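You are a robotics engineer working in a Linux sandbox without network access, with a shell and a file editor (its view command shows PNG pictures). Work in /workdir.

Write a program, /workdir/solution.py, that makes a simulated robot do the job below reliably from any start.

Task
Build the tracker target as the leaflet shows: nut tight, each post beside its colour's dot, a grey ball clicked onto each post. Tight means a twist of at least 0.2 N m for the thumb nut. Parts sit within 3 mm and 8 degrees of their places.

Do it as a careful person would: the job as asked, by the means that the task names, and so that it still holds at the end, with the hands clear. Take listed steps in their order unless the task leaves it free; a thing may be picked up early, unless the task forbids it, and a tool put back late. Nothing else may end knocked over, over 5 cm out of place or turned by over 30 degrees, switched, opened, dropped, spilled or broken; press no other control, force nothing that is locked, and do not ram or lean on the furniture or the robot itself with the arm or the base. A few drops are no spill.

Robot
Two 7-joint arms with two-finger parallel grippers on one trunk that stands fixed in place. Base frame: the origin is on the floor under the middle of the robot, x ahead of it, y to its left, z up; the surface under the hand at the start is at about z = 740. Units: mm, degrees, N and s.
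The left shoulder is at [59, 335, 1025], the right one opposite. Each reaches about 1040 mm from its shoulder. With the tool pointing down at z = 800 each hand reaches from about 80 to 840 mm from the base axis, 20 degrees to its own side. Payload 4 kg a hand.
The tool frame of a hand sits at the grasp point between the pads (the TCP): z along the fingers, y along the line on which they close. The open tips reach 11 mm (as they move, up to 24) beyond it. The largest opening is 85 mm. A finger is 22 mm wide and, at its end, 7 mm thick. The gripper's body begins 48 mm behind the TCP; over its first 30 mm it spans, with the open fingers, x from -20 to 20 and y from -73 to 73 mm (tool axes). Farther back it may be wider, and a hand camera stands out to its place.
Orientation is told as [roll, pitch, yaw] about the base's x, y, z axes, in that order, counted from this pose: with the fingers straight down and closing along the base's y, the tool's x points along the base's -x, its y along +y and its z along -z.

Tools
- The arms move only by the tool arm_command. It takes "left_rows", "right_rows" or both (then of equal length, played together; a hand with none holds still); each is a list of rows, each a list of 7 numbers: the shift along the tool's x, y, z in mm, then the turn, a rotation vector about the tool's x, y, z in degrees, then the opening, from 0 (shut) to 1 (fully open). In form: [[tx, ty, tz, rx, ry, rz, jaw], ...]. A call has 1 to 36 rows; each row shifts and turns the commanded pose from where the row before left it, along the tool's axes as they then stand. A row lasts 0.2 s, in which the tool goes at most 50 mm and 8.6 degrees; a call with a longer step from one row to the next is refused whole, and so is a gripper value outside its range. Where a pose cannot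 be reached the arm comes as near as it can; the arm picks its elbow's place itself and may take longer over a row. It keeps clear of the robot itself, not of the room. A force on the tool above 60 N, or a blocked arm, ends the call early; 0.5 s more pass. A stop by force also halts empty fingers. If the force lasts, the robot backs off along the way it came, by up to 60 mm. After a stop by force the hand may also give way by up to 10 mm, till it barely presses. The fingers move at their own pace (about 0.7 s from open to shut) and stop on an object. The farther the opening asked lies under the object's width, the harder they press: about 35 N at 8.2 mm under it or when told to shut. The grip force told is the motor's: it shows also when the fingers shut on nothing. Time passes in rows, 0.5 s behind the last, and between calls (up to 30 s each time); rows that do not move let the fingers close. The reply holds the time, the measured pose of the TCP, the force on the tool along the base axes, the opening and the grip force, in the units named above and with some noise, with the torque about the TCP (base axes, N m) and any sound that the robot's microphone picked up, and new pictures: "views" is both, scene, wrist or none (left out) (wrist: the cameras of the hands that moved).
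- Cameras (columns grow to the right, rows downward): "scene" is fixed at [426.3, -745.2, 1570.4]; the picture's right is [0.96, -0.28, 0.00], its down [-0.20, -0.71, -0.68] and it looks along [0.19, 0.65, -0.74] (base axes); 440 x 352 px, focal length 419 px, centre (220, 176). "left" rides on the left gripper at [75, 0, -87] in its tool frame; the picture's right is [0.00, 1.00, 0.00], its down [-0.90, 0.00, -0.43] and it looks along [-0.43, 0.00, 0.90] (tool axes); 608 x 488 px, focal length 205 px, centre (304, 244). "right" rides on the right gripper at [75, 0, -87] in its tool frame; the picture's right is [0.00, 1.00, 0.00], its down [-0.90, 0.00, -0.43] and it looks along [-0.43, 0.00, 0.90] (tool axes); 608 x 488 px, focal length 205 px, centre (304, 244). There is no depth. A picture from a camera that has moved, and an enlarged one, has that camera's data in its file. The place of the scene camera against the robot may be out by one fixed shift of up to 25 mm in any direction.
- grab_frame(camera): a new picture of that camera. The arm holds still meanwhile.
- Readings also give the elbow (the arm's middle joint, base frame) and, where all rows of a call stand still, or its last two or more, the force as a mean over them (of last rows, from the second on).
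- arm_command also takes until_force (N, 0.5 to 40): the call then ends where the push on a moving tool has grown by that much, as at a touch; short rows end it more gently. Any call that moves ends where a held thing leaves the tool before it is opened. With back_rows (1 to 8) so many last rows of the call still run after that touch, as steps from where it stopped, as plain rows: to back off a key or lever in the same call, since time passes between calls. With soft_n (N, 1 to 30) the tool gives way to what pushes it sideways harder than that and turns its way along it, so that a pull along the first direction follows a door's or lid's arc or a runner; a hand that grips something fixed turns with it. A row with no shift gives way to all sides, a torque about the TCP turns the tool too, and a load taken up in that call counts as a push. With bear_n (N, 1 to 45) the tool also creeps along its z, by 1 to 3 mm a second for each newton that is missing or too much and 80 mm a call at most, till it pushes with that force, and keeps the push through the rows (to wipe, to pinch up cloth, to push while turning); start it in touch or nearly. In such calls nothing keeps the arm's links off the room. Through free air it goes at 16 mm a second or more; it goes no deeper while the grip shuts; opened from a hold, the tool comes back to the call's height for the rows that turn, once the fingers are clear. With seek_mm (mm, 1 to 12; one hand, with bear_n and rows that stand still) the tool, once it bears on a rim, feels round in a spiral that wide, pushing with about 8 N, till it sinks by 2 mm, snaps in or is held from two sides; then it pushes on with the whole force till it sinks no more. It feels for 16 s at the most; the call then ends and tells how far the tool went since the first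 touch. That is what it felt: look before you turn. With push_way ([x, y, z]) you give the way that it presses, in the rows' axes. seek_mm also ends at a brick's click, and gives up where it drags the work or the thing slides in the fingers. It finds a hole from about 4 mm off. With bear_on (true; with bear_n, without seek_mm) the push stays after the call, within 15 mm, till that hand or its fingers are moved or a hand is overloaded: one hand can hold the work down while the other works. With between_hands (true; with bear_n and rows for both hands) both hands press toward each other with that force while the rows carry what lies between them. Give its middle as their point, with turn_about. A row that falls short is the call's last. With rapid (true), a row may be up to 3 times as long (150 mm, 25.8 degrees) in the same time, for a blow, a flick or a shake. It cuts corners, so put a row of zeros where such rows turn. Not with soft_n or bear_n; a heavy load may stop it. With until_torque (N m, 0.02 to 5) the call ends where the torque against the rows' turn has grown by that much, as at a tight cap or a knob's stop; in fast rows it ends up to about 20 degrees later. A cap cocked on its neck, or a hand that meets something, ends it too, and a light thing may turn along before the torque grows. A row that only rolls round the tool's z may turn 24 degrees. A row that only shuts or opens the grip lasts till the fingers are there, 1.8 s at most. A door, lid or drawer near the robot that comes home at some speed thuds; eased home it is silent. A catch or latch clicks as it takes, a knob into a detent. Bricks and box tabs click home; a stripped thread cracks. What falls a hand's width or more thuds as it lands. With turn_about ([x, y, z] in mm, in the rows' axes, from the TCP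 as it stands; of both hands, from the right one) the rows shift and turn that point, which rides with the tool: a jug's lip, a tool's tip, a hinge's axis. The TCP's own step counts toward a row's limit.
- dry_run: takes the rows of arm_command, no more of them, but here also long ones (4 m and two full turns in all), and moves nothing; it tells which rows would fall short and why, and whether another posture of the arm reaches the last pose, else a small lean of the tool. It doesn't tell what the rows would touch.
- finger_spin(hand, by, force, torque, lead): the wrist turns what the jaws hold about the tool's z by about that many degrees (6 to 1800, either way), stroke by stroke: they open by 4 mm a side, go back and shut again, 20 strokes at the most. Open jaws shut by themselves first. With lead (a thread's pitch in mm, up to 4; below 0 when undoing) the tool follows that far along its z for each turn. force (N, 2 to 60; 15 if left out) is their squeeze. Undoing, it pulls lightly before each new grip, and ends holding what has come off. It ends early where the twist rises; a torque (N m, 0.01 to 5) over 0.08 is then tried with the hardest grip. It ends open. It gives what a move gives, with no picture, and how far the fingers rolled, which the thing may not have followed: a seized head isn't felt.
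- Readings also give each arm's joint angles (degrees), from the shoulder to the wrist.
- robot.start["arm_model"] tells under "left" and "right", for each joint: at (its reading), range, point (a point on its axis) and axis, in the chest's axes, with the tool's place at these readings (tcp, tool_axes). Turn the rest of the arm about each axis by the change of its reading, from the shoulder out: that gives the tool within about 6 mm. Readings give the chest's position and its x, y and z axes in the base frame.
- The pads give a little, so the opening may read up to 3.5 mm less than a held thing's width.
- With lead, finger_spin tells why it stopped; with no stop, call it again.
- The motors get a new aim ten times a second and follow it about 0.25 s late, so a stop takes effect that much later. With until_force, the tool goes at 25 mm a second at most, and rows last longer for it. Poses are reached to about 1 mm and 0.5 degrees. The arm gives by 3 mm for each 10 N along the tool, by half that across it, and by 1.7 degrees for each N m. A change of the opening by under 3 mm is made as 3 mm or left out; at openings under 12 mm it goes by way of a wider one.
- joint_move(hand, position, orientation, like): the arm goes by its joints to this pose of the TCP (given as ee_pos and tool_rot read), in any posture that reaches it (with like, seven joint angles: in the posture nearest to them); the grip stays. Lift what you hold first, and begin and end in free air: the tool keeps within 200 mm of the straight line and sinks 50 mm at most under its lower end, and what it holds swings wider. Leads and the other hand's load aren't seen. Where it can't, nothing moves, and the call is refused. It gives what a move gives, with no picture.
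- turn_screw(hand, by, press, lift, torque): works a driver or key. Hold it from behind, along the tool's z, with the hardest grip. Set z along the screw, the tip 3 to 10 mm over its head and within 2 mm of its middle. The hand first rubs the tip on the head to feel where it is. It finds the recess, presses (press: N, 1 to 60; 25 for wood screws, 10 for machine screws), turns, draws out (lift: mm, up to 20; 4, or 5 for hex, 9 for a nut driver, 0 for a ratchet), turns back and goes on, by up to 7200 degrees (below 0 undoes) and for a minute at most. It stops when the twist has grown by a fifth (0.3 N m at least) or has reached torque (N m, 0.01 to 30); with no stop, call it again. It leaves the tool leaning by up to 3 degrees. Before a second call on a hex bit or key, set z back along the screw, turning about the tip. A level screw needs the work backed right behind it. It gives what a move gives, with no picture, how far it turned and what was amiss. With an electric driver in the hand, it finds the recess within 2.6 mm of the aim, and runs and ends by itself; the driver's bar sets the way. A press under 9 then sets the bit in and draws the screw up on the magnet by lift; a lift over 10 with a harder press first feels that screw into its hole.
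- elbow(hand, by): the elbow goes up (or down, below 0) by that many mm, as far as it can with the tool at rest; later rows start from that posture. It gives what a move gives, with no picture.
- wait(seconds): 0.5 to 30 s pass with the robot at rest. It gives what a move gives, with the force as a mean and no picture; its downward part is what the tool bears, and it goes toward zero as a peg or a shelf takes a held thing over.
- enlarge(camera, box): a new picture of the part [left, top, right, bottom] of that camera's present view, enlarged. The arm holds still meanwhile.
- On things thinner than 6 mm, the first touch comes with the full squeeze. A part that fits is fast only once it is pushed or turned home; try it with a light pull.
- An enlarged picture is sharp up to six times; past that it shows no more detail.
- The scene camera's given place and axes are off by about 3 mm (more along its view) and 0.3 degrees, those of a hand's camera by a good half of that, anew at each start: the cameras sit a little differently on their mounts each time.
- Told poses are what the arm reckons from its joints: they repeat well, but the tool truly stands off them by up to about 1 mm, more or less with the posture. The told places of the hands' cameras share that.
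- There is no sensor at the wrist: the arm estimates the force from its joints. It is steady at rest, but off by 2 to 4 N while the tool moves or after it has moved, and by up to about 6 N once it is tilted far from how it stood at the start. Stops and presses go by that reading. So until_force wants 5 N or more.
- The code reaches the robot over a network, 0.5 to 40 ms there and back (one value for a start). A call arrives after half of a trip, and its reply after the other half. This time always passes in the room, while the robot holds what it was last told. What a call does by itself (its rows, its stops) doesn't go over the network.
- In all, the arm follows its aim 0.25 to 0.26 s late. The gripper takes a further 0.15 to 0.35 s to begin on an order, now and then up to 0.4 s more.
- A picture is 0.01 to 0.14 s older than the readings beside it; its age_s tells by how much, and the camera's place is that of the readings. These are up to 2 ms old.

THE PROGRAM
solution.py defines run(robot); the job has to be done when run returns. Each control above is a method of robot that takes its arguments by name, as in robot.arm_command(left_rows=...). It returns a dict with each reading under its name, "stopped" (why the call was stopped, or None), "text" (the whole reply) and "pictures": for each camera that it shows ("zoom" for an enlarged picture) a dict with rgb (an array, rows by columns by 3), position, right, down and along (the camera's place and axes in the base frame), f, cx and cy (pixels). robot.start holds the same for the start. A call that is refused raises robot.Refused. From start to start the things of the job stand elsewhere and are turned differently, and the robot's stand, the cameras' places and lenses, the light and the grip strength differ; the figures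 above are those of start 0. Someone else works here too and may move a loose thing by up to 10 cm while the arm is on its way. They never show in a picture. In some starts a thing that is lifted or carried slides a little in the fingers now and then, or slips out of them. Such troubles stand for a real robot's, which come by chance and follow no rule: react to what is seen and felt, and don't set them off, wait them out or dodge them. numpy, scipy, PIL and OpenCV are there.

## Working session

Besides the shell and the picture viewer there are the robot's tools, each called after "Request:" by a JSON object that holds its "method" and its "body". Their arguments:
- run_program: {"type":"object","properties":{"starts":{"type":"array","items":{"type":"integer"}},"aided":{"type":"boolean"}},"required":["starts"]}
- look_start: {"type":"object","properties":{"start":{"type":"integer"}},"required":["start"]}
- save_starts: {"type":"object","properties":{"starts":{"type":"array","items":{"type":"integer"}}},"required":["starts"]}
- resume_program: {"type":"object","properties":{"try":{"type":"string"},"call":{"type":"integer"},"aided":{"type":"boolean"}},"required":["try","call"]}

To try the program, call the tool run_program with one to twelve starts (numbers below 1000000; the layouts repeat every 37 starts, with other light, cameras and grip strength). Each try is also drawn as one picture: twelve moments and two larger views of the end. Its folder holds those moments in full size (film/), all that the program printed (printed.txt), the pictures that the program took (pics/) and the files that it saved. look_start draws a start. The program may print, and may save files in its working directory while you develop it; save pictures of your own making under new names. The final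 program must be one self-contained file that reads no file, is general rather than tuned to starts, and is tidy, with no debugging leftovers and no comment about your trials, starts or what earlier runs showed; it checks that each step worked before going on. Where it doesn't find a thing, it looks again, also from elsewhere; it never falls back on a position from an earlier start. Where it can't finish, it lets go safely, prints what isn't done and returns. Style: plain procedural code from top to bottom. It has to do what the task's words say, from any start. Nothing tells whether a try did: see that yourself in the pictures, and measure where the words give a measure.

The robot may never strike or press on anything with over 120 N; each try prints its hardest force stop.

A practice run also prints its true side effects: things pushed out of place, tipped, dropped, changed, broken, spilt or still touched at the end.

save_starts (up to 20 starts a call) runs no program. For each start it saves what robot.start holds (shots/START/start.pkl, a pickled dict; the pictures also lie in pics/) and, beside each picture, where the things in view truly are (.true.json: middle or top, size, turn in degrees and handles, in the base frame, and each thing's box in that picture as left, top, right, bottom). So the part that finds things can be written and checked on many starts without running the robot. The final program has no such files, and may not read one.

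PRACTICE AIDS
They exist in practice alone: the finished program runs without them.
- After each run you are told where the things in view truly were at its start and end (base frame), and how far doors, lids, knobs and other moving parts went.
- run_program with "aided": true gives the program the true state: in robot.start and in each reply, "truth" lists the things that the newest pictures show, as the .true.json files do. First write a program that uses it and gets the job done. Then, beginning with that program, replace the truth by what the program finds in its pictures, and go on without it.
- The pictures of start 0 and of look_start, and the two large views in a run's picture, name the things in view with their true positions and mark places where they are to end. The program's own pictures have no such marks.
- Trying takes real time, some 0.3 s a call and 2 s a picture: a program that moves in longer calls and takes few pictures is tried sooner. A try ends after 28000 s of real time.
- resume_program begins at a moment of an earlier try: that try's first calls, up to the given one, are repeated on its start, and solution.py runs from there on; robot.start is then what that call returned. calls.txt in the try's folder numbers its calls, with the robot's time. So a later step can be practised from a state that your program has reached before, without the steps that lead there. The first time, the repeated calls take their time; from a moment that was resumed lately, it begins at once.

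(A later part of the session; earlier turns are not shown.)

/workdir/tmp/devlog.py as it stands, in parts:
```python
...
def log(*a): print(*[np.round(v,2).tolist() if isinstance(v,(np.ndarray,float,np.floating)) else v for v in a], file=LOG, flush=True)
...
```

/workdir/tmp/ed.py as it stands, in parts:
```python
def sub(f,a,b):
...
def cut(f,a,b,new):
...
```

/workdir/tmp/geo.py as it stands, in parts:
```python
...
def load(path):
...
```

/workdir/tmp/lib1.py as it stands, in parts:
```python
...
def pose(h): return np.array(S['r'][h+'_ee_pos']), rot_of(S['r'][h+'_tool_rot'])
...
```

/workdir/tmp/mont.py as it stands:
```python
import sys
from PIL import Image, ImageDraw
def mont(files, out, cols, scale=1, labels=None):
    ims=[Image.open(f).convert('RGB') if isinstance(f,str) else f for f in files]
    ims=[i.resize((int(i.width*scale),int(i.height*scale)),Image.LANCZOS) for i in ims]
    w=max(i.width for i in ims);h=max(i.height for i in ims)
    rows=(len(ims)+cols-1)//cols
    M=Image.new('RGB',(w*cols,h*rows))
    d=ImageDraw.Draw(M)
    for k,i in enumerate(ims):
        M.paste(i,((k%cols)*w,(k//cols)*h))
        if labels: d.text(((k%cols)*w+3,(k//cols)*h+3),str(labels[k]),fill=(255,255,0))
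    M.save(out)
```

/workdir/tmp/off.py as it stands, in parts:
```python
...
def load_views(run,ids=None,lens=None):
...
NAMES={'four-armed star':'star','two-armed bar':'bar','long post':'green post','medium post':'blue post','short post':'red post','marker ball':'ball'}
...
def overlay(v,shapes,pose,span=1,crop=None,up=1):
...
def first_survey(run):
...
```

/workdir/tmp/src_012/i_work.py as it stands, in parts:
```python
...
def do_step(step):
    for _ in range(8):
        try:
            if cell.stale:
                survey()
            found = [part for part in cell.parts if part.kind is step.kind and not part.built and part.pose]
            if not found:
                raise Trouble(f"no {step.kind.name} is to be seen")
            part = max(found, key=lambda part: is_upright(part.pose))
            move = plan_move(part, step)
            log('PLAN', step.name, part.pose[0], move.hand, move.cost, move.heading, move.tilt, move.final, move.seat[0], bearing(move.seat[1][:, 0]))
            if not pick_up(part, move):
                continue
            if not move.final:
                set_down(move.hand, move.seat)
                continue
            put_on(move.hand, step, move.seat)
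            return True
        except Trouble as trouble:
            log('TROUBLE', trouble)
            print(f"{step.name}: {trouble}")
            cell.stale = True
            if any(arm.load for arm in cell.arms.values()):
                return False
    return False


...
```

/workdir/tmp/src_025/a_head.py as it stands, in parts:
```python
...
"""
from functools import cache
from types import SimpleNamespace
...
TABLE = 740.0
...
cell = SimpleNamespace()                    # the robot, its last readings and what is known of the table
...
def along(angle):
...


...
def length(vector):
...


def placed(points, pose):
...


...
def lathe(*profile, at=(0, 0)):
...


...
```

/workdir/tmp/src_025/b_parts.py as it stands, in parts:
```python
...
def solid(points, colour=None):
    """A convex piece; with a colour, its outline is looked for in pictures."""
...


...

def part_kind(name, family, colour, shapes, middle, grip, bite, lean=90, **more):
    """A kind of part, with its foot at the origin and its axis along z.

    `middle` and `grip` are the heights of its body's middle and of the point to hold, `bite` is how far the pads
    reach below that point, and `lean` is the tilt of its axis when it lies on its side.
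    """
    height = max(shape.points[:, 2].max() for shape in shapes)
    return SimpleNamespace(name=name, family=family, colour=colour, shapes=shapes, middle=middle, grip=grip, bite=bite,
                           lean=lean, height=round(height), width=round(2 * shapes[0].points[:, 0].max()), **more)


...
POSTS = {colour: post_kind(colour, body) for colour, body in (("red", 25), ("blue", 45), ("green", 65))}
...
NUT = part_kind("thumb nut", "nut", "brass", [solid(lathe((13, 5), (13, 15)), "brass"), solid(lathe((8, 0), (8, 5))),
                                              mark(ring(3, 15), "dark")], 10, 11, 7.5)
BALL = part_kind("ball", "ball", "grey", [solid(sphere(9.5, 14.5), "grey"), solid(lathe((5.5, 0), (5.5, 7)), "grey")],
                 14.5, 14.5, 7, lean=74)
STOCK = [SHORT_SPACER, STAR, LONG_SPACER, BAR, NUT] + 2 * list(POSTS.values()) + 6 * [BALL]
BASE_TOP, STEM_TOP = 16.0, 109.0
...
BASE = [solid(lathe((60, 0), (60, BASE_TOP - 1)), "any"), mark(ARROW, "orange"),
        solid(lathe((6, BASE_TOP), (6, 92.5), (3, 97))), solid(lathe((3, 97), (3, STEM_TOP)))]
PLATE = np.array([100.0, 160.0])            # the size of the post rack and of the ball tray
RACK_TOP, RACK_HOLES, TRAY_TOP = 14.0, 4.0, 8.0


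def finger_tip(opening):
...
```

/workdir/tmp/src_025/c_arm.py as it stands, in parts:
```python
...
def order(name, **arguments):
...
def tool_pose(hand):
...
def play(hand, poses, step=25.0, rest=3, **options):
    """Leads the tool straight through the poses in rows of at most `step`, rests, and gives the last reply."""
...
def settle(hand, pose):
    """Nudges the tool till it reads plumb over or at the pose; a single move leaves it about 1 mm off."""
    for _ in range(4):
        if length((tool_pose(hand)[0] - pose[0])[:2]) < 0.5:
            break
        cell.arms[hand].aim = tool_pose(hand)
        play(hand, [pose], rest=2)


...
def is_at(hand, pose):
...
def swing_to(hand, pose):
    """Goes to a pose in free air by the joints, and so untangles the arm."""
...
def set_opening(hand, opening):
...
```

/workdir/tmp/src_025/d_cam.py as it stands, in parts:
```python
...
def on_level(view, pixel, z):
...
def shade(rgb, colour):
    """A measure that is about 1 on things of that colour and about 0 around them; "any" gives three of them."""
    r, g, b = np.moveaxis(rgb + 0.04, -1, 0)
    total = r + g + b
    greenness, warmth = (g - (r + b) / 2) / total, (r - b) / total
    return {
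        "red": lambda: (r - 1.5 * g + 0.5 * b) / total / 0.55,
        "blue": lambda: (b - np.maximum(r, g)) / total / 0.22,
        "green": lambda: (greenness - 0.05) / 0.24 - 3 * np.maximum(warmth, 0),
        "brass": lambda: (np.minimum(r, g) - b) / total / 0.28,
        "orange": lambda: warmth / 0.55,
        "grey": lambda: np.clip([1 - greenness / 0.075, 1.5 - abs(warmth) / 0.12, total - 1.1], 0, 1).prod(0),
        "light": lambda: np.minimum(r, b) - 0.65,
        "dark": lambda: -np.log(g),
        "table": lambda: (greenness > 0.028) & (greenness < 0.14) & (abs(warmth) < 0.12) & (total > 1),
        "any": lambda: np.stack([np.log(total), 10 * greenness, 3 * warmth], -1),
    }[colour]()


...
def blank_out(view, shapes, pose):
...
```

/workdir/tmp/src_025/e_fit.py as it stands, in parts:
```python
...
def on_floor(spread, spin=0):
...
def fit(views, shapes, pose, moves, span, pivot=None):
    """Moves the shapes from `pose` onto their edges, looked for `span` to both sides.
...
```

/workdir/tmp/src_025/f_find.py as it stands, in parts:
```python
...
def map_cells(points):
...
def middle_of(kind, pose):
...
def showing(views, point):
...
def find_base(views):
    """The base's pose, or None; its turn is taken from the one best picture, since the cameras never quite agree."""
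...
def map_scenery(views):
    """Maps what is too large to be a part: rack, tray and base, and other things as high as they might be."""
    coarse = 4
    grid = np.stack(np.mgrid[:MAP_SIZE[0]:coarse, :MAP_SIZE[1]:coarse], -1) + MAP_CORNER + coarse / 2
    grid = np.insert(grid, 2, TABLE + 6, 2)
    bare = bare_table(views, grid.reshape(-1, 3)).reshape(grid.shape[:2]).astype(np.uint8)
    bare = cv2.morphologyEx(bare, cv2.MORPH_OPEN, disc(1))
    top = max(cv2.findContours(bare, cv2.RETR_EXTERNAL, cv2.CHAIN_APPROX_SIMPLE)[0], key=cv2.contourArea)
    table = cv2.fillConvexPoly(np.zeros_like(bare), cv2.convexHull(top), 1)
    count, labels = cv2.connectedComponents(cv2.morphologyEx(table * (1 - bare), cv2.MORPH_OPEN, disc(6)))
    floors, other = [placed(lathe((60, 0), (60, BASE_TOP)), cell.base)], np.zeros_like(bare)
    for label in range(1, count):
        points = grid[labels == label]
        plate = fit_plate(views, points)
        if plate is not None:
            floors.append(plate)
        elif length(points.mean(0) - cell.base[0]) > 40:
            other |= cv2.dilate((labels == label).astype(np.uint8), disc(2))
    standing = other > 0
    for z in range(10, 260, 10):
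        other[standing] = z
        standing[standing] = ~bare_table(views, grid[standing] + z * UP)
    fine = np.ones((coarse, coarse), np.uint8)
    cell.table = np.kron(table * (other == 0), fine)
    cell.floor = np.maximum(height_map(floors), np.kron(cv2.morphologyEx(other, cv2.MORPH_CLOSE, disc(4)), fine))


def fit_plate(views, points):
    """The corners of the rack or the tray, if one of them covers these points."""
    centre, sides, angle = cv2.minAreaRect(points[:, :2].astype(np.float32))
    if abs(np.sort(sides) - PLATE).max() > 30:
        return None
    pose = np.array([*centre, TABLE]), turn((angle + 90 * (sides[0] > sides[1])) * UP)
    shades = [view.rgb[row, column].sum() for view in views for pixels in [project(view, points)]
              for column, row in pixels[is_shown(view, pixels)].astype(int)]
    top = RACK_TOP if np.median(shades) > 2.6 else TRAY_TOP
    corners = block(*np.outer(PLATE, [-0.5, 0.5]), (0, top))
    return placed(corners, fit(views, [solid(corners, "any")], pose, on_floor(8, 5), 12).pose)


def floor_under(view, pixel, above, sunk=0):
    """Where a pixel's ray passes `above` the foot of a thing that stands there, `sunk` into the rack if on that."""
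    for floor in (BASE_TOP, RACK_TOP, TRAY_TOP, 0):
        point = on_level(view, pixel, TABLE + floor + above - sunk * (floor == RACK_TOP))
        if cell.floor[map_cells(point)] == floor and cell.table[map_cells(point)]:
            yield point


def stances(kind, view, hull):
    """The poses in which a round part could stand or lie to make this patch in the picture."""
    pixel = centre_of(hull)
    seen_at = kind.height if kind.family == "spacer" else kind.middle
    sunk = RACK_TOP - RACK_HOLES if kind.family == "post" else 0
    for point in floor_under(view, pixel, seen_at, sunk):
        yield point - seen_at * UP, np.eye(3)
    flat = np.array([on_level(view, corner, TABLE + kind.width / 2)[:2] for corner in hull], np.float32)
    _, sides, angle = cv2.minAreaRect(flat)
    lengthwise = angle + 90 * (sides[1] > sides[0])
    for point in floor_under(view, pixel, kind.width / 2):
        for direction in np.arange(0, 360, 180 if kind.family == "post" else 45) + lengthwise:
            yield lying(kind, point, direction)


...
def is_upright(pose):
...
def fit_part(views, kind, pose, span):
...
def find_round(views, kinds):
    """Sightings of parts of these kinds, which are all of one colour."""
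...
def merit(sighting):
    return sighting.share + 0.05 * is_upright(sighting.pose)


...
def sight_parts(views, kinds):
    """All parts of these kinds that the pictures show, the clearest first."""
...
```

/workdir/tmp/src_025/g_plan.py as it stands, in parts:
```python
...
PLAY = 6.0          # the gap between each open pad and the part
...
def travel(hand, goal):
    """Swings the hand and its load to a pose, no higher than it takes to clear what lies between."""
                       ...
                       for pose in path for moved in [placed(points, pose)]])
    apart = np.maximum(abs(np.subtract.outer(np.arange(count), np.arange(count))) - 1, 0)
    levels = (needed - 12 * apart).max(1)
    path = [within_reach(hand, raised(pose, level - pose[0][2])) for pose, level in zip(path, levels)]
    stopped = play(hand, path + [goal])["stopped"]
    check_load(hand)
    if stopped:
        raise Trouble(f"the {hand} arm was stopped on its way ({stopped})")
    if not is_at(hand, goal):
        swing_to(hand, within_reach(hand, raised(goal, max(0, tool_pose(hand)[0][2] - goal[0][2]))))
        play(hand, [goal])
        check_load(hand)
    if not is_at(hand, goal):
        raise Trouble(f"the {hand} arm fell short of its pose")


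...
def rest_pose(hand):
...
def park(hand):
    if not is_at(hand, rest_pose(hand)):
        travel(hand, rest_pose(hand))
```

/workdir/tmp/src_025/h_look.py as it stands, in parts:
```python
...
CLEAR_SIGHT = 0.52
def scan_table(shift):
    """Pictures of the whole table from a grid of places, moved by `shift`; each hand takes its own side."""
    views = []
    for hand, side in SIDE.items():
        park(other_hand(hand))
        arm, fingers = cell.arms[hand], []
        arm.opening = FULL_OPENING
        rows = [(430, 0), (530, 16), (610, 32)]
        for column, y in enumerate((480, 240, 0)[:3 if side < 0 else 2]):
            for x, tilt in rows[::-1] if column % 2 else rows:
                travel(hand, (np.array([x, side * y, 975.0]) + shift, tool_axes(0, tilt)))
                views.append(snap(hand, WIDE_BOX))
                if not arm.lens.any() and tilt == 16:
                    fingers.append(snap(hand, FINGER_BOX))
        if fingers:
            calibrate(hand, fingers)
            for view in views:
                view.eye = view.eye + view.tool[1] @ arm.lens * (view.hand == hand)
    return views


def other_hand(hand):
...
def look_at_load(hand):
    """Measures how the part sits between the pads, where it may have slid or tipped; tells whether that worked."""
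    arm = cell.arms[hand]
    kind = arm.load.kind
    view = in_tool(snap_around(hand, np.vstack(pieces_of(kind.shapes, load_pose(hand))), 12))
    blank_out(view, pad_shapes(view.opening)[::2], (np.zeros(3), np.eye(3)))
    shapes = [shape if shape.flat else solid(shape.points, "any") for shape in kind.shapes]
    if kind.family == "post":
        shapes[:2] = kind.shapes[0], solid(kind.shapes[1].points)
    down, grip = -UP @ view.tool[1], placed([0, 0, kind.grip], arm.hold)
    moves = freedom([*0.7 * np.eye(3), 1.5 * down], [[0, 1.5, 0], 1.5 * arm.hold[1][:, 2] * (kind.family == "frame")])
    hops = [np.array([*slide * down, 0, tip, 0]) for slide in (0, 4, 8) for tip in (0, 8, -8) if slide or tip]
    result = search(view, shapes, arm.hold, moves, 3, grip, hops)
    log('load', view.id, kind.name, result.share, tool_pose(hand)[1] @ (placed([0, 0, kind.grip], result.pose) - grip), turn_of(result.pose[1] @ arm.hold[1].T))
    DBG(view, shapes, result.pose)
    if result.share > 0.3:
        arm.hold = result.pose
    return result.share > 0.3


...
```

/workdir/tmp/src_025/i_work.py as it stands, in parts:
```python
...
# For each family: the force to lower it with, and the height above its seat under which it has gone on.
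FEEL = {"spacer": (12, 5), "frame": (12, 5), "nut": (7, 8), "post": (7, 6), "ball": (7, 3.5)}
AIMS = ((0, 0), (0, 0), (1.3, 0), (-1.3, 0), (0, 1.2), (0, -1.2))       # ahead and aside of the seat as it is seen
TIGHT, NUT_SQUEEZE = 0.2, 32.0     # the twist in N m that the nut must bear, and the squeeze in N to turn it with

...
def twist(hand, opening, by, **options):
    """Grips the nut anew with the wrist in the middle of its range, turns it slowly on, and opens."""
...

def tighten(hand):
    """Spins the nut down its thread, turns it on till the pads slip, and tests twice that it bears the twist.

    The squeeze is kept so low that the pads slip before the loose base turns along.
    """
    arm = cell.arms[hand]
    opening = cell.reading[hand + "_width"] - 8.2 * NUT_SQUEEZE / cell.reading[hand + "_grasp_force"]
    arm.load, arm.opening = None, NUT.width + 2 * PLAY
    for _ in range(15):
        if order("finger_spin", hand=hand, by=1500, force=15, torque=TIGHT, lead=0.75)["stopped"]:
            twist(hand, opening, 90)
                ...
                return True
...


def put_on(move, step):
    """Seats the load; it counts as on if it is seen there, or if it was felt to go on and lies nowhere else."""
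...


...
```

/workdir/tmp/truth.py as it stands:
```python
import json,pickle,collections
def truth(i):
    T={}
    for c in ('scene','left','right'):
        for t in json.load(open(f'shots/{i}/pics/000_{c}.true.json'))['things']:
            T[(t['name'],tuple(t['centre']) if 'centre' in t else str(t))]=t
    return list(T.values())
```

```bash
cd /workdir; for r in runs/01[4-9]* runs/02[0-2]* ; do echo "== $r"; grep -E "finge|until_torque|^target" $r/log.txt 2>/dev/null | sed -e 's/\[-\?[0-9]*, -\?[0-9]*, -\?[0-9]*, -\?[0-9]*, -\?[0-9]*, -\?[0-9]*, -\?[0-9]*\]//' -e 's/F \[[^]]*\]//' -e 's/; the commanded.*//' -e "s/'//g" | cut -c1-220 | head -12; done; cat tmp/tr.py
```

```text
== runs/014_start0
  174 finge r 373.6 [724.2, -94.4, 872.5] -145.6 -3.5  w 36.4 0.0  {by: 1500, force: 15, torque: 0.35, lead: 0.75} [fingers rolled: 880.0, strokes: 6]
  175 finge r 433.1 [723.6, -94.8, 871.8] -146.0 -3.5  w 37.2 0.0  {by: 1500, force: 15, torque: 0.35, lead: 0.75} [fingers rolled: 720.0, strokes: 5]
  176 finge r 492.6 [723.9, -94.4, 870.4] -146.6 -4.0  w 36.4 0.0  {by: 1500, force: 15, torque: 0.35, lead: 0.75} [fingers rolled: 720.0, strokes: 5]
  177 finge r 516.9 [724.2, -94.7, 871.2] 45.2 2.9  w 36.4 0.1  {by: 1500, force: 15, torque: 0.35, lead: 0.75} [STOP:the twist at the wrist rose to the torque asked for, fingers rolled: 41.0, strokes: 2]
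== runs/014_start16
  154 finge r 334.0 [574.0, 55.9, 868.7] -137.9 -0.7  w 38.0 0.1  {by: 1500, force: 15, torque: 0.35, lead: 0.75} [fingers rolled: 890.0, strokes: 6]
  155 finge r 394.1 [573.8, 56.0, 867.3] -137.9 0.1  w 36.0 0.2  {by: 1500, force: 15, torque: 0.35, lead: 0.75} [fingers rolled: 720.0, strokes: 5]
  156 finge r 457.8 [574.1, 56.1, 865.8] 11.5 0.7  w 36.0 0.0  {by: 1500, force: 15, torque: 0.35, lead: 0.75} [STOP:the twist at the wrist rose to the torque asked for, fingers rolled: 553.0, strokes: 6]
TROUBLE the red post has slid too far in the fingers
== runs/014_start2
TROUBLE the star is no longer between the fingers
TROUBLE the fingers closed to 0.0 mm instead of on the bar
  258 finge r 584.4 [624.5, -44.5, 869.7] -140.3 -0.2  w 37.2 0.0  {by: 1500, force: 15, torque: 0.35, lead: 0.75} [fingers rolled: 890.0, strokes: 6]
  259 finge r 657.3 [625.3, -44.1, 867.8] -150.4 0.2  w 37.2 0.2  {by: 1500, force: 15, torque: 0.35, lead: 0.75} [fingers rolled: 910.0, strokes: 6]
  260 finge r 707.4 [624.8, -44.6, 866.6] -3.4 1.2  w 37.2 0.1  {by: 1500, force: 15, torque: 0.35, lead: 0.75} [STOP:the twist at the wrist rose to the torque asked for, fingers rolled: 373.0, strokes: 5]
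== runs/015_start0
[stopped, text, time, left_ee_pos, left_tool_rot, left_force, left_mean force, left_wrist_torque, left_width, left_grasp_force, left_joint angles, left_elbow, right_ee_pos, right_tool_rot, right_force, right_mean force, 
  31 finge r 566.2 [724.0, -95.1, 871.3] 43.3 3.0  w 37.2 0.0  {by: 200, force: 15, torque: 0.35, lead: 0.75} [STOP:the twist at the wrist rose to the torque asked for, fingers rolled: 11.0, strokes: 2]
  32 finge r 594.4 [724.4, -94.8, 871.6] 23.3 3.6  w 37.2 0.1  {by: 200, force: 15, torque: 0.6, lead: 0.75} [fingers rolled: 200.0, strokes: 4]
  33 finge r 614.8 [723.6, -94.9, 872.1] 3.7 3.5  w 37.7 0.0  {by: 200, force: 15, torque: 1.0, lead: 0.75} [fingers rolled: 200.0, strokes: 3]
== runs/016_start0
  42 finge r 839.5 [724.5, -94.9, 870.9] -15.0 3.8  w 38.5 0.0  {by: 60, force: 15, torque: 0.35, lead: 0.75} [fingers rolled: 60.0, strokes: 2]
  43 finge r 846.5 [724.3, -95.4, 871.0] -75.3 0.8  w 36.9 0.1  {by: 60, force: 15, torque: 0.6, lead: 0.75} [fingers rolled: 60.0, strokes: 1]
== runs/017_start0
== runs/018_start2
  21 finge r 764.1 [625.1, -44.4, 867.0] -93.5 0.3  w 36.8 0.1  {by: 90, force: 60, torque: 0.6, lead: 0.75} [fingers rolled: 90.0, strokes: 2]
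== runs/019_start2
  1 finge r 716.1 [624.3, -44.1, 866.4] -123.4 -0.1  w 37.2 0.0  {by: 120, force: 60, torque: 0.8, lead: 0.75} [fingers rolled: 120.0, strokes: 2]
  2 finge r 734.2 [624.7, -44.2, 866.9] -122.8 0.2  w 39.3 0.0  {by: 120, force: 60, torque: 0.8, lead: 0.75} [fingers rolled: 120.0, strokes: 2]
== runs/020_start16
  1 finge r 466.5 [572.8, 54.6, 866.8] -108.2 0.0  w 36.8 0.0  {by: 120, force: 60, torque: 0.8, lead: 0.75} [fingers rolled: 120.0, strokes: 2]
  2 finge r 484.2 [572.4, 55.3, 867.5] -107.8 0.1  w 37.6 0.0  {by: 120, force: 60, torque: 0.8, lead: 0.75} [fingers rolled: 120.0, strokes: 2]
== runs/021_start16
== runs/022_start16
  2 finge r 459.0 [574.2, 56.2, 865.7] 23.3 0.6  w 36.0 0.0  {by: 1500, force: 15, torque: 0.2, lead: 0.75} [STOP:the twist at the wrist rose to the torque asked for, fingers rolled: 553.0, strokes: 6]
  9 arm_c r 480.3 [574.1, 56.1, 866.0] 53.8 0.1  w 24.1 22.4  {until_torque: 0.2} [STOP:stopped in row 4 (right hand): the torque grew by the amount asked
  13 arm_c r 487.9 [574.2, 56.1, 866.3] 53.1 0.0  w 24.1 22.4  {until_torque: 0.2} [STOP:stopped in row 4 (right hand): the torque grew by the amount asked
import pickle,sys
T=pickle.load(open(f'/workdir/runs/{sys.argv[1]}/truth.pkl','rb'))
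for i in map(int,sys.argv[3:]):
    print(i,[(t['centre'],t['yaw'],t['tilt']) for t in T.get(i,[]) if sys.argv[2] in t['name']])
```

```bash
cd /workdir; grep -n -B2 -A8 "finger_spin" runs/025_start43/calls.txt | cut -c1-140 | head -24; grep -E "finge" runs/025_start43/log.txt | cut -c1-260; ls tmp/*.py | tr '\n' ' '; python - <<'E'
import pickle
T=pickle.load(open('/workdir/runs/024_start5/truth.pkl','rb'))
k=sorted(T)[40]; print(T[k][:1])
E
```

```text
195-195 395.0 s arm_command
196-196 397.2 s arm_command
197:197 460.2 s finger_spin
198:198 532.8 s finger_spin
199:199 581.5 s finger_spin
200-200 583.9 s arm_command
201-201 586.2 s arm_command
202-202 593.3 s arm_command
203-203 595.8 s arm_command
204-204 599.0 s arm_command
205-205 601.3 s arm_command
206-206 602.1 s arm_command
207-207 604.5 s arm_command
TROUBLE the bar is no longer between the fingers
  197 finge r 460.2 [674.2, -43.9, 869.0] -139.2 -1.0 F [-0.9, -0.3, -0.1] w 39.1 0.0 [32, 60, 23, 42, -19, 79, -156] {'by': 1500, 'force': 15, 'torque': 0.2, 'lead': 0.75} ['fingers rolled: 890.0', 'strokes: 6']
  198 finge r 532.8 [674.0, -43.7, 866.2] -139.3 -0.6 F [0.2, -0.9, 1.4] w 37.5 0.0 [33, 60, 26, 42, -21, 79, -155] {'by': 1500, 'force': 15, 'torque': 0.2, 'lead': 0.75} ['fingers rolled: 900.0', 'strokes: 6']
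  199 finge r 581.5 [674.2, -43.5, 865.8] 23.6 1.7 F [0.0, -1.5, -1.3] w 37.5 0.0 [24, 59, -3, 42, 4, 76, -3] {'by': 1500, 'force': 15, 'torque': 0.2, 'lead': 0.75} ['STOP:the twist at the wrist rose to the torque asked for', 'fingers rolled: 373.0', 'strokes:
tmp/bundle.py tmp/cfg.py tmp/devlog.py tmp/dims.py tmp/ed.py tmp/geo.py tmp/grid.py tmp/lib0.py tmp/lib1.py tmp/mont.py tmp/off.py tmp/r1.py tmp/slides.py tmp/sol_012.py tmp/t.py tmp/t1.py tmp/t2.py tmp/t_endon.py tmp/t_endon2.py tmp/t_endon3.py tmp/t_grip.py tmp/t_hold.py tmp/t_hold2.py tmp/t_hold3.py tmp/t_mem.py tmp/t_plan.py tmp/t_resurvey.py tmp/t_search.py tmp/t_stats.py tmp/t_survey.py tmp/tr.py tmp/truth.py tmp/x1.py [{'name': 'short spacer', 'centre': [638.0, 121.0, 750.0], 'size': [22.0, 22.0, 20.0], 'yaw': 160.0, 'tilt': 0, 'foot_top_z': [740.0, 760.0]}]
```

```bash
cd /workdir; cp solution.py tmp/sol_025.py; cat > solution.py <<'E'
import numpy as np
def run(robot):
    H='right'; out=open('log.txt','w')
    def note(tag,r):
        t=robot.grab_frame(camera=H)['truth']
        y=lambda n:[x['yaw'] for x in t if n in x['name']]
        print(tag,'rot',r[H+'_tool_rot'][2],'w',r[H+'_width'],r[H+'_grasp_force'],'T',r[H+'_wrist_torque'][2],'nut',y('nut'),'bar',y('bar'),'star',y('star'),(r['stopped'] or '')[:40],file=out,flush=True)
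    def roll(deg,op,step=3,rest=3,**k):
        n=int(np.ceil(abs(deg)/step))
        return robot.arm_command(right_rows=[[0,0,0,0,0,deg/max(n,1),op/85]]*n+[[0,0,0,0,0,0,op/85]]*rest,**k)
    def spin(t):
        r=robot.finger_spin(hand=H,by=1500 if t==.2 else 150,force=15,torque=t,lead=.75); note(f'spin{t}',r); return r
    def recentre(r,to):
        j=r[H+'_joint angles'][6]; return roll(j-to,38,8)
    r=spin(.2)
    r=recentre(r,45); note('back',r)
    note('shut',roll(0,0,rest=7))
    for i in range(10): r=roll(9,0); note('on',r)
    r=roll(0,38,rest=7); note('open',r)
    for t in (.25,.3,.3):
        r=spin(t)
    r=recentre(r,-45); note('back',r)
    note('shut',roll(0,0,rest=7))
    for i in range(16): r=roll(-6,0); note('off',r)
E
```

```text
(no output)
```

Request:
{"method": "resume_program", "body": {"try": "025_start43", "call": 198, "aided": true}}

```text
start 43: the program ran to its end; ended at 673 s after 70 calls; force stops 0; side effects: target nut is still touched; picture: runs/026_start43/film.png
truly, at the start (base frame, mm): short spacer middle [524.0, 213.0, 750.0], turned -25.0 degrees; four-armed star middle [783.0, 264.0, 748.0], turned -83.0 degrees; long spacer middle [790.0, 133.0, 755.0], turned -2.0 degrees; two-armed bar middle [837.0, -273.0, 748.0], turned 116.0 degrees; long post middle [687.0, 305.0, 784.0], turned -90.0 degrees; medium post middle [633.0, 255.0, 774.0], turned -90.0 degrees; short post middle [542.0, 120.0, 760.0], turned 122.0 degrees; medium post middle [687.0, 255.0, 774.0], turned -90.0 degrees; long post middle [687.0, 205.0, 784.0], turned -90.0 degrees; short post middle [595.0, 271.0, 760.0], turned -126.0 degrees; thumb nut middle [533.0, -207.0, 747.0], turned 97.0 degrees; marker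 ball middle [465.0, -260.0, 752.0], turned -163.0 degrees; marker ball middle [425.0, -247.0, 752.0], turned -82.0 degrees; marker ball middle [575.0, -298.0, 752.0], turned 72.0 degrees; marker ball middle [687.0, -295.0, 760.0], turned -90.0 degrees; marker ball middle [644.0, -308.0, 760.0], turned -18.0 degrees
truly, at the end (base frame, mm): short spacer middle [675.0, -45.0, 766.0], turned -39.0 degrees; four-armed star middle [677.0, -43.0, 784.0], turned -89.0 degrees; long spacer middle [675.0, -45.0, 807.0], turned -29.0 degrees; two-armed bar middle [678.0, -45.0, 830.0], turned -90.0 degrees; long post middle [687.0, 305.0, 784.0], turned -90.0 degrees; medium post middle [633.0, 255.0, 774.0], turned -90.0 degrees; short post middle [542.0, 120.0, 760.0], turned 122.0 degrees; medium post middle [687.0, 255.0, 774.0], turned -90.0 degrees; long post middle [687.0, 205.0, 784.0], turned -90.0 degrees; short post middle [595.0, 271.0, 760.0], turned -126.0 degrees; thumb nut middle [675.0, -45.0, 845.0], turned 94.0 degrees; marker ball middle [465.0, -260.0, 752.0], turned -163.0 degrees; marker ball middle [425.0, -247.0, 752.0], turned -82.0 degrees; marker ball middle [575.0, -298.0, 752.0], turned 72.0 degrees; marker ball middle [687.0, -295.0, 760.0], turned -90.0 degrees; marker ball middle [644.0, -308.0, 760.0], turned -18.0 degrees
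```

```bash
cd /workdir; cat runs/026_start43/log.txt; cp tmp/sol_025.py solution.py
```

```text
spin0.2 rot -156.4 w 37.5 0.0 T -0.24 nut [91.0] bar [-90.0] star [-89.0] the twist at the wrist rose to the torqu
back rot -108.1 w 37.5 0.1 T 0.04 nut [91.0] bar [-90.0] star [-89.0] 
shut rot -108.2 w 24.4 21.3 T -0.02 nut [91.0] bar [-90.0] star [-89.0] 
on rot -116.7 w 24.4 20.6 T 0.0 nut [87.0] bar [-90.0] star [-89.0] 
on rot -125.4 w 24.4 20.6 T 0.24 nut [79.0] bar [-90.0] star [-89.0] 
on rot -134.5 w 25.5 20.9 T 0.15 nut [78.0] bar [-90.0] star [-90.0] 
on rot -143.9 w 26.0 20.7 T 0.02 nut [78.0] bar [-90.0] star [-90.0] 
on rot -152.6 w 26.0 20.7 T 0.05 nut [78.0] bar [-90.0] star [-90.0] 
on rot -162.1 w 25.3 20.9 T -0.13 nut [78.0] bar [-90.0] star [-90.0] 
on rot -170.3 w 23.9 20.6 T 0.25 nut [78.0] bar [-90.0] star [-90.0] 
on rot -179.8 w 25.3 20.5 T -0.15 nut [77.0] bar [-90.0] star [-90.0] 
on rot 171.2 w 26.0 20.9 T 0.11 nut [77.0] bar [-90.0] star [-90.0] 
on rot 161.9 w 26.0 20.5 T 0.02 nut [77.0] bar [-90.0] star [-90.0] 
open rot 161.9 w 38.0 0.0 T -0.07 nut [77.0] bar [-90.0] star [-90.0] 
spin0.25 rot 143.5 w 39.6 0.0 T -0.03 nut [76.0] bar [-90.0] star [-90.0] the twist at the wrist rose to the torqu
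spin0.3 rot 142.4 w 37.5 0.1 T 0.06 nut [76.0] bar [-90.0] star [-90.0] the twist at the wrist rose to the torqu
spin0.3 rot 141.0 w 37.5 0.1 T -0.11 nut [76.0] bar [-90.0] star [-90.0] the twist at the wrist rose to the torqu
back rot 157.9 w 37.5 0.0 T -0.14 nut [76.0] bar [-90.0] star [-90.0] 
shut rot 157.8 w 25.5 20.6 T -0.16 nut [76.0] bar [-90.0] star [-90.0] 
off rot 163.6 w 26.0 20.6 T 0.0 nut [76.0] bar [-90.0] star [-90.0] 
off rot 169.9 w 26.0 20.4 T 0.15 nut [76.0] bar [-90.0] star [-90.0] 
off rot 176.0 w 25.5 20.6 T -0.02 nut [76.0] bar [-90.0] star [-90.0] 
off rot -178.3 w 24.8 20.6 T 0.09 nut [76.0] bar [-90.0] star [-90.0] 
off rot -172.3 w 23.9 20.6 T 0.01 nut [76.0] bar [-90.0] star [-90.0] 
off rot -166.7 w 24.8 20.8 T -0.25 nut [76.0] bar [-90.0] star [-90.0] 
off rot -160.2 w 25.5 20.9 T -0.35 nut [77.0] bar [-90.0] star [-90.0] 
off rot -154.4 w 26.0 20.7 T -0.15 nut [77.0] bar [-90.0] star [-90.0] 
off rot -148.3 w 26.0 21.2 T -0.17 nut [77.0] bar [-90.0] star [-90.0] 
off rot -142.0 w 26.0 20.8 T 0.02 nut [78.0] bar [-90.0] star [-90.0] 
off rot -136.3 w 25.5 20.8 T 0.0 nut [78.0] bar [-90.0] star [-90.0] 
off rot -130.1 w 24.8 20.4 T 0.08 nut [78.0] bar [-90.0] star [-90.0] 
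off rot -124.3 w 23.9 21.1 T -0.12 nut [78.0] bar [-90.0] star [-90.0] 
off rot -118.5 w 24.4 20.9 T -0.22 nut [82.0] bar [-90.0] star [-90.0] 
off rot -112.3 w 24.4 21.4 T -0.27 nut [88.0] bar [-90.0] star [-89.0] 
off rot -106.2 w 24.4 20.7 T -0.38 nut [94.0] bar [-90.0] star [-89.0] 
```

```bash
cd /workdir; python - <<'E'
import sys; sys.path.insert(0,'tmp')
from ed import *
# nut
cut('i_work.py','def tighten','def put_on','''def nut_opening(hand):
    """The opening to ask for so that the pads press on the nut as they should, or else as hard as they can."""
    for under in range(6, 12):
        set_opening(hand, NUT.width - under)
        squeeze = cell.reading[hand + "_grasp_force"]
        set_opening(hand, NUT.width + 2 * PLAY)
        if squeeze > NUT_SQUEEZE:
            return NUT.width - under
    return 0


def tighten(hand):
    """Spins the nut down its thread, turns it on till the pads slip, and tests twice that it bears the twist.

    The squeeze is kept so low that the pads slip before the loose base turns along.
    """
    arm = cell.arms[hand]
    arm.load, arm.opening = None, NUT.width + 2 * PLAY
    for _ in range(15):
        if order("finger_spin", hand=hand, by=1500, force=15, torque=TIGHT, lead=0.75)["stopped"]:
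            arm.aim = tool_pose(hand)
            opening = nut_opening(hand)
            for _ in range(2):
                twist(hand, opening, 90)
            if all(twist(hand, opening, 45, until_torque=TIGHT) for _ in range(2)):
                return True
    return False


''')
sub('i_work.py','"post": (7, 6)','"post": (7, 3.5)')
sub('i_work.py','TIGHT, NUT_SQUEEZE = 0.2, 32.0','TIGHT, NUT_SQUEEZE = 0.2, 31.0')
sub('c_arm.py','for _ in range(4):','for _ in range(8):')
# wrist
sub('g_plan.py','''    if not is_at(hand, goal):
        swing_to(''','''    if not is_at(hand, goal):
        arm.aim = tool_pose(hand)
        play(hand, [goal])
    if not is_at(hand, goal):
        swing_to(''')
sub('g_plan.py','''        travel(hand, rest_pose(hand))
''','''        travel(hand, rest_pose(hand))


def untangle(hand):
    """A steep grip can leave the wrist flipped over, which costs it range; it is turned back at the rest pose."""
    if abs(cell.reading[hand + "_joint angles"][4]) > 100:
        park(hand)
        with suppress(Trouble):
            swing_to(hand, rest_pose(hand))
''')
sub('a_head.py','from functools','from contextlib import suppress\nfrom functools')
sub('i_work.py','''    park(other_hand(hand))
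    arm.opening''','''    park(other_hand(hand))
    untangle(hand)
    arm.opening''')
# load
sub('h_look.py','''    shapes = [shape if shape.flat else solid(shape.points, "any") for shape in kind.shapes]
    if kind.family == "post":
''','''    shapes, end_on = colourless(kind.shapes), arm.hold[1][0, 2] > 0.5
    if kind.family == "post" and not end_on:
''')
sub('h_look.py','for slide in (0, 4, 8) for','for slide in (0, 4, 8, -7) for')
sub('b_parts.py','''def part_kind(''','''def colourless(shapes):
    """The same shapes, to be found by any edge."""
    return [shape if shape.flat else solid(shape.points, "any") for shape in shapes]


def part_kind(''')
sub('d_cam.py','''np.clip([1 - greenness / 0.075, 1.5 - abs(warmth) / 0.12, total - 1.1], 0, 1).prod(0),''',
'''(np.clip([1 - greenness / 0.075, 1.5 - abs(warmth) / 0.12], 0, 1).prod(0)
                         * np.maximum(np.log(total / 1.15) / 0.65, 0)),''')
# rack holes
sub('b_parts.py','''RACK_TOP, RACK_HOLES, TRAY_TOP = 14.0, 4.0, 8.0
''','''RACK_TOP, RACK_HOLES, TRAY_TOP = 14.0, 4.0, 8.0
HOLE_GRID = [(x, y) for x in (-27, 27) for y in (-50, 0, 50)]
''')
E
python - <<'E'
import sys; sys.path.insert(0,'/workdir/tmp')
from truth import truth
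import numpy as np
for k in (0,1,5,16,22,30): print(k,[(t['name'][:4],t['centre'][:2]) for t in truth(k) if 'post' in t['name'] and t['foot_top_z'][0]==744])
E
```

```text
0 [('long', [737.0, 255.0]), ('medi', [683.0, 205.0]), ('medi', [737.0, 205.0]), ('long', [737.0, 155.0])]
1 [('long', [687.0, 305.0]), ('medi', [633.0, 255.0]), ('medi', [687.0, 255.0]), ('long', [687.0, 205.0])]
5 [('long', [637.0, 305.0]), ('medi', [583.0, 255.0]), ('medi', [637.0, 255.0]), ('long', [637.0, 205.0])]
16 [('long', [587.0, 405.0]), ('medi', [533.0, 355.0]), ('medi', [587.0, 355.0]), ('long', [587.0, 305.0])]
22 [('long', [587.0, 205.0]), ('medi', [533.0, 155.0]), ('medi', [587.0, 155.0]), ('long', [587.0, 105.0])]
30 [('long', [587.0, 305.0]), ('medi', [533.0, 255.0]), ('medi', [587.0, 255.0]), ('long', [587.0, 205.0])]
```

```bash
cd /workdir; python - <<'E'
import sys; sys.path.insert(0,'tmp')
from ed import *
sub('b_parts.py','''RACK_TOP, RACK_HOLES, TRAY_TOP = 14.0, 4.0, 8.0
HOLE_GRID = [(x, y) for x in (-27, 27) for y in (-50, 0, 50)]
''','''RACK_TOP, HOLE_DEPTH, TRAY_TOP = 14.0, 10.0, 8.0
RACK_HOLES = [(x, y, RACK_TOP - HOLE_DEPTH) for x in (-27, 27) for y in (-50, 0, 50)]
''')
sub('f_find.py','''    floors, other = [placed(lathe((60, 0), (60, BASE_TOP)), cell.base)], np.zeros_like(bare)
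''','''    floors, other, cell.holes = [placed(lathe((60, 0), (60, BASE_TOP)), cell.base)], np.zeros_like(bare), []
''')
sub('f_find.py','''        if plate is not None:
            floors.append(plate)
''','''        if plate:
            floors.append(placed(plate.corners, plate.pose))
            cell.holes.extend(placed(RACK_HOLES, plate.pose) if plate.top == RACK_TOP else [])
''')
sub('f_find.py','"""The corners of the rack or the tray, if','"""The rack or the tray, if')
sub('f_find.py','''    return placed(corners, fit(views, [solid(corners, "any")], pose, on_floor(8, 5), 12).pose)
''','''    return SimpleNamespace(corners=corners, top=top, pose=fit(views, [solid(corners, "any")], pose, on_floor(8, 5), 12).pose)
''')
cut('f_find.py','def floor_under','def stances','''def floor_under(view, pixel, above, floors=(BASE_TOP, RACK_TOP, TRAY_TOP, 0)):
    """The points at which a pixel's ray passes so far `above` the floor that is there."""
    points = [(floor, on_level(view, pixel, TABLE + floor + above)) for floor in floors]
    return [point for floor, point in points if cell.floor[map_cells(point)] == floor and cell.table[map_cells(point)]]


''')
sub('f_find.py','''    sunk = RACK_TOP - RACK_HOLES if kind.family == "post" else 0
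    for point in floor_under(view, pixel, seen_at, sunk):
''','''    in_holes = floor_under(view, pixel, seen_at - HOLE_DEPTH, [RACK_TOP]) if kind.family == "post" else []
    for point in in_holes + floor_under(view, pixel, seen_at):
''')
sub('f_find.py','''    return sighting.share + 0.05 * is_upright(sighting.pose)
''','''    """How well a sighting fits, with credit for standing upright and for sitting in a hole of the rack."""
    in_hole = any(length(sighting.pose[0] - hole) < 5 for hole in cell.holes)
    return sighting.share + is_upright(sighting.pose) * (0.05 + 0.15 * in_hole)
''')
E
cat tmp/t_resurvey.py; cat tmp/t_survey.py | head -40
```

```text
exec(open('/workdir/tmp/off.py').read())
ims=[]
for run in sys.argv[1:]:
    D=pickle.load(open(f'/workdir/runs/{run}/views.pkl','rb'))
    groups=[]; cur=[]
    for d in D:
        if abs(d['pic']['f']/D[0]['pic']['f']-1)<.03: cur.append(d['id'])
        elif len(cur)>=15: groups.append(cur[-15:]); cur=[]
        elif len(groups): cur=[]
        if len(cur)==15: groups.append(cur); cur=[]
    lens={h:[d['lens'] for d in D if d['hand']==h][-1] for h in SIDE}
    for g in groups[:6]:
        V=load_views(run,g,lens)
        b=find_base(V); log(run,g[0],b and b[0],b and bearing(b[1][:,0]))
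        cell.base=b or cell.base; map_scenery(V)
        im=cv2.applyColorMap((255*np.sqrt(cell.floor/255)).astype(np.uint8),cv2.COLORMAP_TURBO)[...,::-1].copy(); im[cell.table==0]//=3
        ims.append(Image.fromarray(im[::-1,::-1]))
mont(ims,'tmp/a.png',4,.22)
exec(open('/workdir/tmp/off.py').read())
import time
NAMES={'four-armed star':'star','two-armed bar':'bar','long post':'green post','medium post':'blue post','short post':'red post','marker ball':'ball'}
ims=[]
for run in sorted(glob.glob('runs/010_*')):
    run=os.path.basename(run); k=int(run.split('start')[1]); V=load_views(run); lens={}
    for h in SIDE:
        cell.arms[h].lens=np.zeros(3); calibrate(h,[v for v in V if v.focal>500 and v.hand==h]); lens[h]=cell.arms[h].lens
    V=[v for v in load_views(run,lens=lens) if v.focal<500]
    t0=time.time(); cell.base=find_base(V); t1=time.time(); map_scenery(V); t2=time.time()
    for v in V:
        for sh in BASE[1:]: paint(v.hidden,v,placed(sh.points,cell.base),1.5)
    S=sight_parts(V,STOCK); t3=time.time()
    T=truth(k); out=[]; used=set()
    for s in S:
        c=placed([0,0,s.kind.height/2],s.pose)
        m=[(length(c-t['centre']),i) for i,t in enumerate(T) if NAMES.get(t['name'],t['name'])==s.kind.name]
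        d,i=min(m)
        if d<15: used.add(i)
        if (d>4.5 and s.kind.family!='frame' and not (s.kind is BALL and s.share>.6)) or s.share<.68: out.append(f"{s.kind.name[:7]}:{s.share:.2f}/{s.hits:.0f}/{d:.0f}"+('' if is_upright(s.pose) else 'L')+(f'@{c[:2].round()}' if d>15 else ''))
    log(k,cell.base[0],bearing(cell.base[1][:,0]),'t',t1-t0,t2-t1,t3-t2); print('   ',' '.join(out)); print('    MISSED',[(T[i]['name'],T[i]['centre']) for i in range(len(T)) if i not in used])
    H=np.maximum(cell.floor,height_map([p for s in S for p in pieces_of(s.kind.shapes,s.pose)]))
    im=cv2.applyColorMap((255*np.sqrt(H/255)).astype(np.uint8),cv2.COLORMAP_TURBO)[...,::-1].copy(); im[cell.table==0]//=3
    ims.append(Image.fromarray(im[::-1,::-1]))
mont(ims,'tmp/a.png',3,.35)
```

```bash
cd /workdir; cat > tmp/t_survey2.py <<'E'
exec(open('/workdir/tmp/off.py').read())
_log=log; log=lambda *a:None
for run in sys.argv[1:]:
    k=int(run.split('start')[1]); V,lens=first_survey(run)
    cell.base=find_base(V); map_scenery(V)
    for v in V: blank_out(v,BASE[1:],cell.base)
    S=[s for s in sight_parts(V,STOCK) if s.share>CLEAR_SIGHT]
    T=truth(k%37); out=[]; used=set()
    for s in S:
        c=placed([0,0,s.kind.height/2],s.pose)
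        d,i=min((length(c-t['centre']),i) for i,t in enumerate(T) if NAMES.get(t['name'],t['name'])==s.kind.name)
        if d<15: used.add(i)
        if (d>4.5 and s.kind.family!='frame' and not (s.kind is BALL and s.share>.6)) or s.share<.62: out.append(f"{s.kind.name[:7]}:{s.share:.2f}/{d:.0f}"+('' if is_upright(s.pose) else 'L')+(f'@{c[:2].round()}' if d>15 else ''))
    hd=[min(length(s.pose[0]-h) for h in cell.holes) for s in S if s.kind.family=='post' and abs(s.pose[0][2]-744)<.1]
    _log(run,len(S),'holes',np.array(hd),'ball min',min(s.share for s in S if s.kind is BALL),' '.join(out),'MISSED',[(T[i]['name'],T[i]['centre']) for i in range(len(T)) if i not in used])
E
python tmp/t_survey2.py $(ls runs | grep -E "^025") 024_start1 024_start10 024_start11 > tmp/o1.txt & python tmp/t_survey2.py 024_start{16,2,3,4,5,6,7,8,9} > tmp/o2.txt; wait; cat tmp/o1.txt tmp/o2.txt
```

```text
025_start38 17 holes [1.06, 1.18, 1.03, 4.69] ball min 0.93 green p:0.60/4 MISSED []
025_start40 17 holes [0.88, 0.66, 0.66, 1.68] ball min 0.83  MISSED []
025_start41 17 holes [1.91, 1.59, 1.51, 0.67] ball min 0.77  MISSED []
025_start43 18 holes [1.26, 0.15, 0.89, 6.37] ball min 0.68 green p:0.59/6 MISSED []
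025_start48 19 holes [1.92, 1.81, 1.99, 1.8] ball min 0.9 short s:0.55/429L@[619.  29.] short s:0.53/473L@[620. -17.] MISSED []
025_start53 17 holes [1.74, 1.79, 1.64, 2.49] ball min 0.79  MISSED []
024_start1 18 holes [1.46, 1.7, 1.54, 4.62] ball min 0.52 green p:0.60/5 ball:0.52/105L@[ 825. -312.] MISSED []
024_start10 22 holes [1.96, 1.22, 1.9, 2.45] ball min 0.53 ball:0.61/477L@[237.  82.] ball:0.57/344L@[239. -88.] short s:0.56/198L@[ 667. -132.] ball:0.53/639L@[238. 266.] MISSED []
024_start11 17 holes [1.73, 1.68, 1.2, 1.71] ball min 0.9  MISSED []
024_start16 17 holes [2.1, 1.19, 1.59, 1.9] ball min 0.79  MISSED []
024_start2 18 holes [1.89, 1.55, 1.84] ball min 0.59 ball:0.59/262L@[238. -83.] MISSED [('long post', [637.0, 205.0, 784.0])]
024_start3 17 holes [1.39, 1.29, 1.39, 1.33] ball min 0.8  MISSED []
024_start4 18 holes [1.76, 1.65, 1.49, 1.83] ball min 0.81 short s:0.54/216L@[604.  28.] MISSED []
024_start5 19 holes [1.55, 1.59, 1.53, 1.92] ball min 0.86 short s:0.57/163L@[667. -39.] short s:0.52/195L@[667. -71.] MISSED []
024_start6 17 holes [1.31, 1.54, 1.6, 5.06] ball min 0.7 green p:0.60/4 MISSED []
024_start7 20 holes [1.16, 1.83, 1.12, 1.25] ball min 0.55 ball:0.61/601L@[237. 291.] ball:0.56/404L@[239. -83.] ball:0.55/584L@[240. 267.] MISSED []
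024_start8 19 holes [2.05, 1.4, 0.89] ball min 0.59 ball:0.59/636L@[238. 278.] MISSED [('long post', [637.0, 205.0, 784.0])]
024_start9 19 holes [1.65, 2.0, 2.05, 1.82] ball min 0.62 ball:0.62/707L@[239. 480.] short s:0.54/126L@[669.  26.] MISSED []
```

```bash
cd /workdir; cat > tmp/t_balls.py <<'E'
exec(open('/workdir/tmp/off.py').read())
import re
_log=log; log=lambda *a:None
for run in sys.argv[1:]:
    F={f['id']:f for f in pickle.load(open(f'runs/{run}/fits.pkl','rb'))}
    R={'close':[],'measure':[]}
    for l in open(f'runs/{run}/log.txt'):
        if l.startswith(('close','measure')):
            i=int(l.split()[1]); f=F[i]
            if f['shapes'][0].colour!='grey': continue
            v=load_views(run,[i])[0]; v.eye,v.axes=f['eye'],f['axes']; v.hidden=np.unpackbits(f['hidden']).reshape(v.hidden.shape)
            r=fit([v],f['shapes'],(f['pose'][0]+[1,1,0],f['pose'][1]),on_floor(3),4)
            R[l.split()[0]].append([r.share,length(r.pose[0]-f['pose'][0])])
    _log(run,*[x for k,a in R.items() if a for x in (k,len(a),'share min',np.min(a,0)[0],'shift med/max',np.median(a,0)[1],np.max(a,0)[1])])
E
python tmp/t_balls.py 025_start{38,40,41} > tmp/o1.txt & python tmp/t_balls.py 025_start{43,48,53} 024_start{5,8} > tmp/o2.txt; wait; cat tmp/o1.txt tmp/o2.txt
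cat > tmp/t1.py <<'E'
exec(open('/workdir/tmp/off.py').read())
run='025_start53'
D=pickle.load(open(f'/workdir/runs/{run}/views.pkl','rb')); ids=[d['id'] for d in D if 270<d['id']<303]
V=load_views(run,ids); cell.base=find_base(V); map_scenery(V)
for s in sight_parts(V,list(POSTS.values())): log(s.kind.name,s.pose[0],s.share)
v=load_views(run,[310])[0]
for s in sight_parts([v],[POSTS['blue']]): log('close',s.kind.name,s.pose[0],s.share)
E
python tmp/t1.py
```

```text
025_start38 close 6 share min 0.88 shift med/max 0.07 0.18 measure 12 share min 0.93 shift med/max 0.05 0.17
025_start40 close 19 share min 0.91 shift med/max 0.21 0.24 measure 5 share min 0.92 shift med/max 0.03 0.09
025_start41 close 6 share min 0.0 shift med/max 0.05 1.41 measure 12 share min 0.92 shift med/max 0.04 0.2
025_start43 close 6 share min 0.84 shift med/max 0.06 0.13 measure 12 share min 0.95 shift med/max 0.04 0.09
025_start48 close 6 share min 0.94 shift med/max 0.05 0.07 measure 12 share min 0.89 shift med/max 0.03 0.14
025_start53 close 7 share min 0.87 shift med/max 0.04 0.11 measure 12 share min 0.88 shift med/max 0.03 0.11
024_start5 close 6 share min 0.81 shift med/max 0.05 0.17 measure 12 share min 0.9 shift med/max 0.04 0.2
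024_start8 close 6 share min 0.8 shift med/max 0.04 0.09 measure 12 share min 0.89 shift med/max 0.03 0.07
base 0.8
green post [587.51, 404.65, 744.0] 0.76
red post [559.85, 214.69, 746.0] 0.94
green post [587.06, 303.96, 744.0] 0.69
blue post [538.19, 341.67, 754.0] 0.78
blue post [535.28, 13.56, 756.0] 0.31
red post [545.28, 124.31, 740.0] 0.31
close blue post [538.73, 341.9, 754.0] 0.78
```

```bash
cd /workdir; cat > tmp/t1.py <<'E'
exec(open('/workdir/tmp/off.py').read())
ims=[];lab=[]
for run,p in (('024_start8',[637,205,744.]),('025_start43',[687,205,744.])):
    V,lens=first_survey(run); cell.base=find_base(V); map_scenery(V); K=POSTS['green']; pose=(np.array(p),np.eye(3))
    W=showing(V,middle_of(K,pose)); r=fit_part(W,K,pose,5); log(run,len(W),r.share,r.pose[0])
    log([(s.pose[0].round(1).tolist(),round(s.share,2),bool(is_upright(s.pose))) for s in find_round(V,[K])])
    for v in W[:6]:
        ims.append(overlay(v,K.shapes,r.pose,1,crop=240,up=2)); lab.append(v.id)
run='025_start41'
F={f['id']:f for f in pickle.load(open(f'runs/{run}/fits.pkl','rb'))}
for l in open(f'runs/{run}/log.txt'):
    if l.startswith('close') and 'ball' in l:
        i=int(l.split()[1]); v=load_views(run,[i-1,i])[1]; v1=load_views(run,[i])[0]
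        print(l.strip()[-22:],fit([v],F[i]['shapes'],F[i]['pose'],on_floor(3),4).share,fit([v1],F[i]['shapes'],F[i]['pose'],on_floor(3),4).share)
mont(ims,'tmp/a.png',6,1,lab)
E
python tmp/t1.py; grep "^survey" runs/024_start8/log.txt | head -1 | grep -o "('green post[^)]*)"
```

```text
base 0.98
024_start8 2 0.72 [636.11, 206.39, 744.0]
[([635.9, 304.7, 744.0], np.float64(0.78), True)]
base 0.97
025_start43 2 0.78 [686.62, 206.04, 744.0]
[([686.7, 305.1, 744.0], np.float64(0.82), True), ([692.7, 203.4, 744.0], np.float64(0.59), True)]
0.0] True [0.88, 0.88] 0.8814320159499273 0.8814320159499273
0.05, 0.0] True [0.41] 0.8872630361390763 0.0
0.0] True [0.78, 0.78] 0.7689227573408406 0.7689227573408406
0.0] True [0.62, 0.62] 0.6095416291560417 0.6095416291560417
0.0] True [0.95, 0.95] 0.9544521354336176 0.9544521354336176
0.0] True [0.93, 0.93] 0.9387546305465909 0.9387546305465909
('green post', [637.0, 206.0, 744.0], np.True_)
('green post', [636.0, 305.0, 744.0], np.True_)
```

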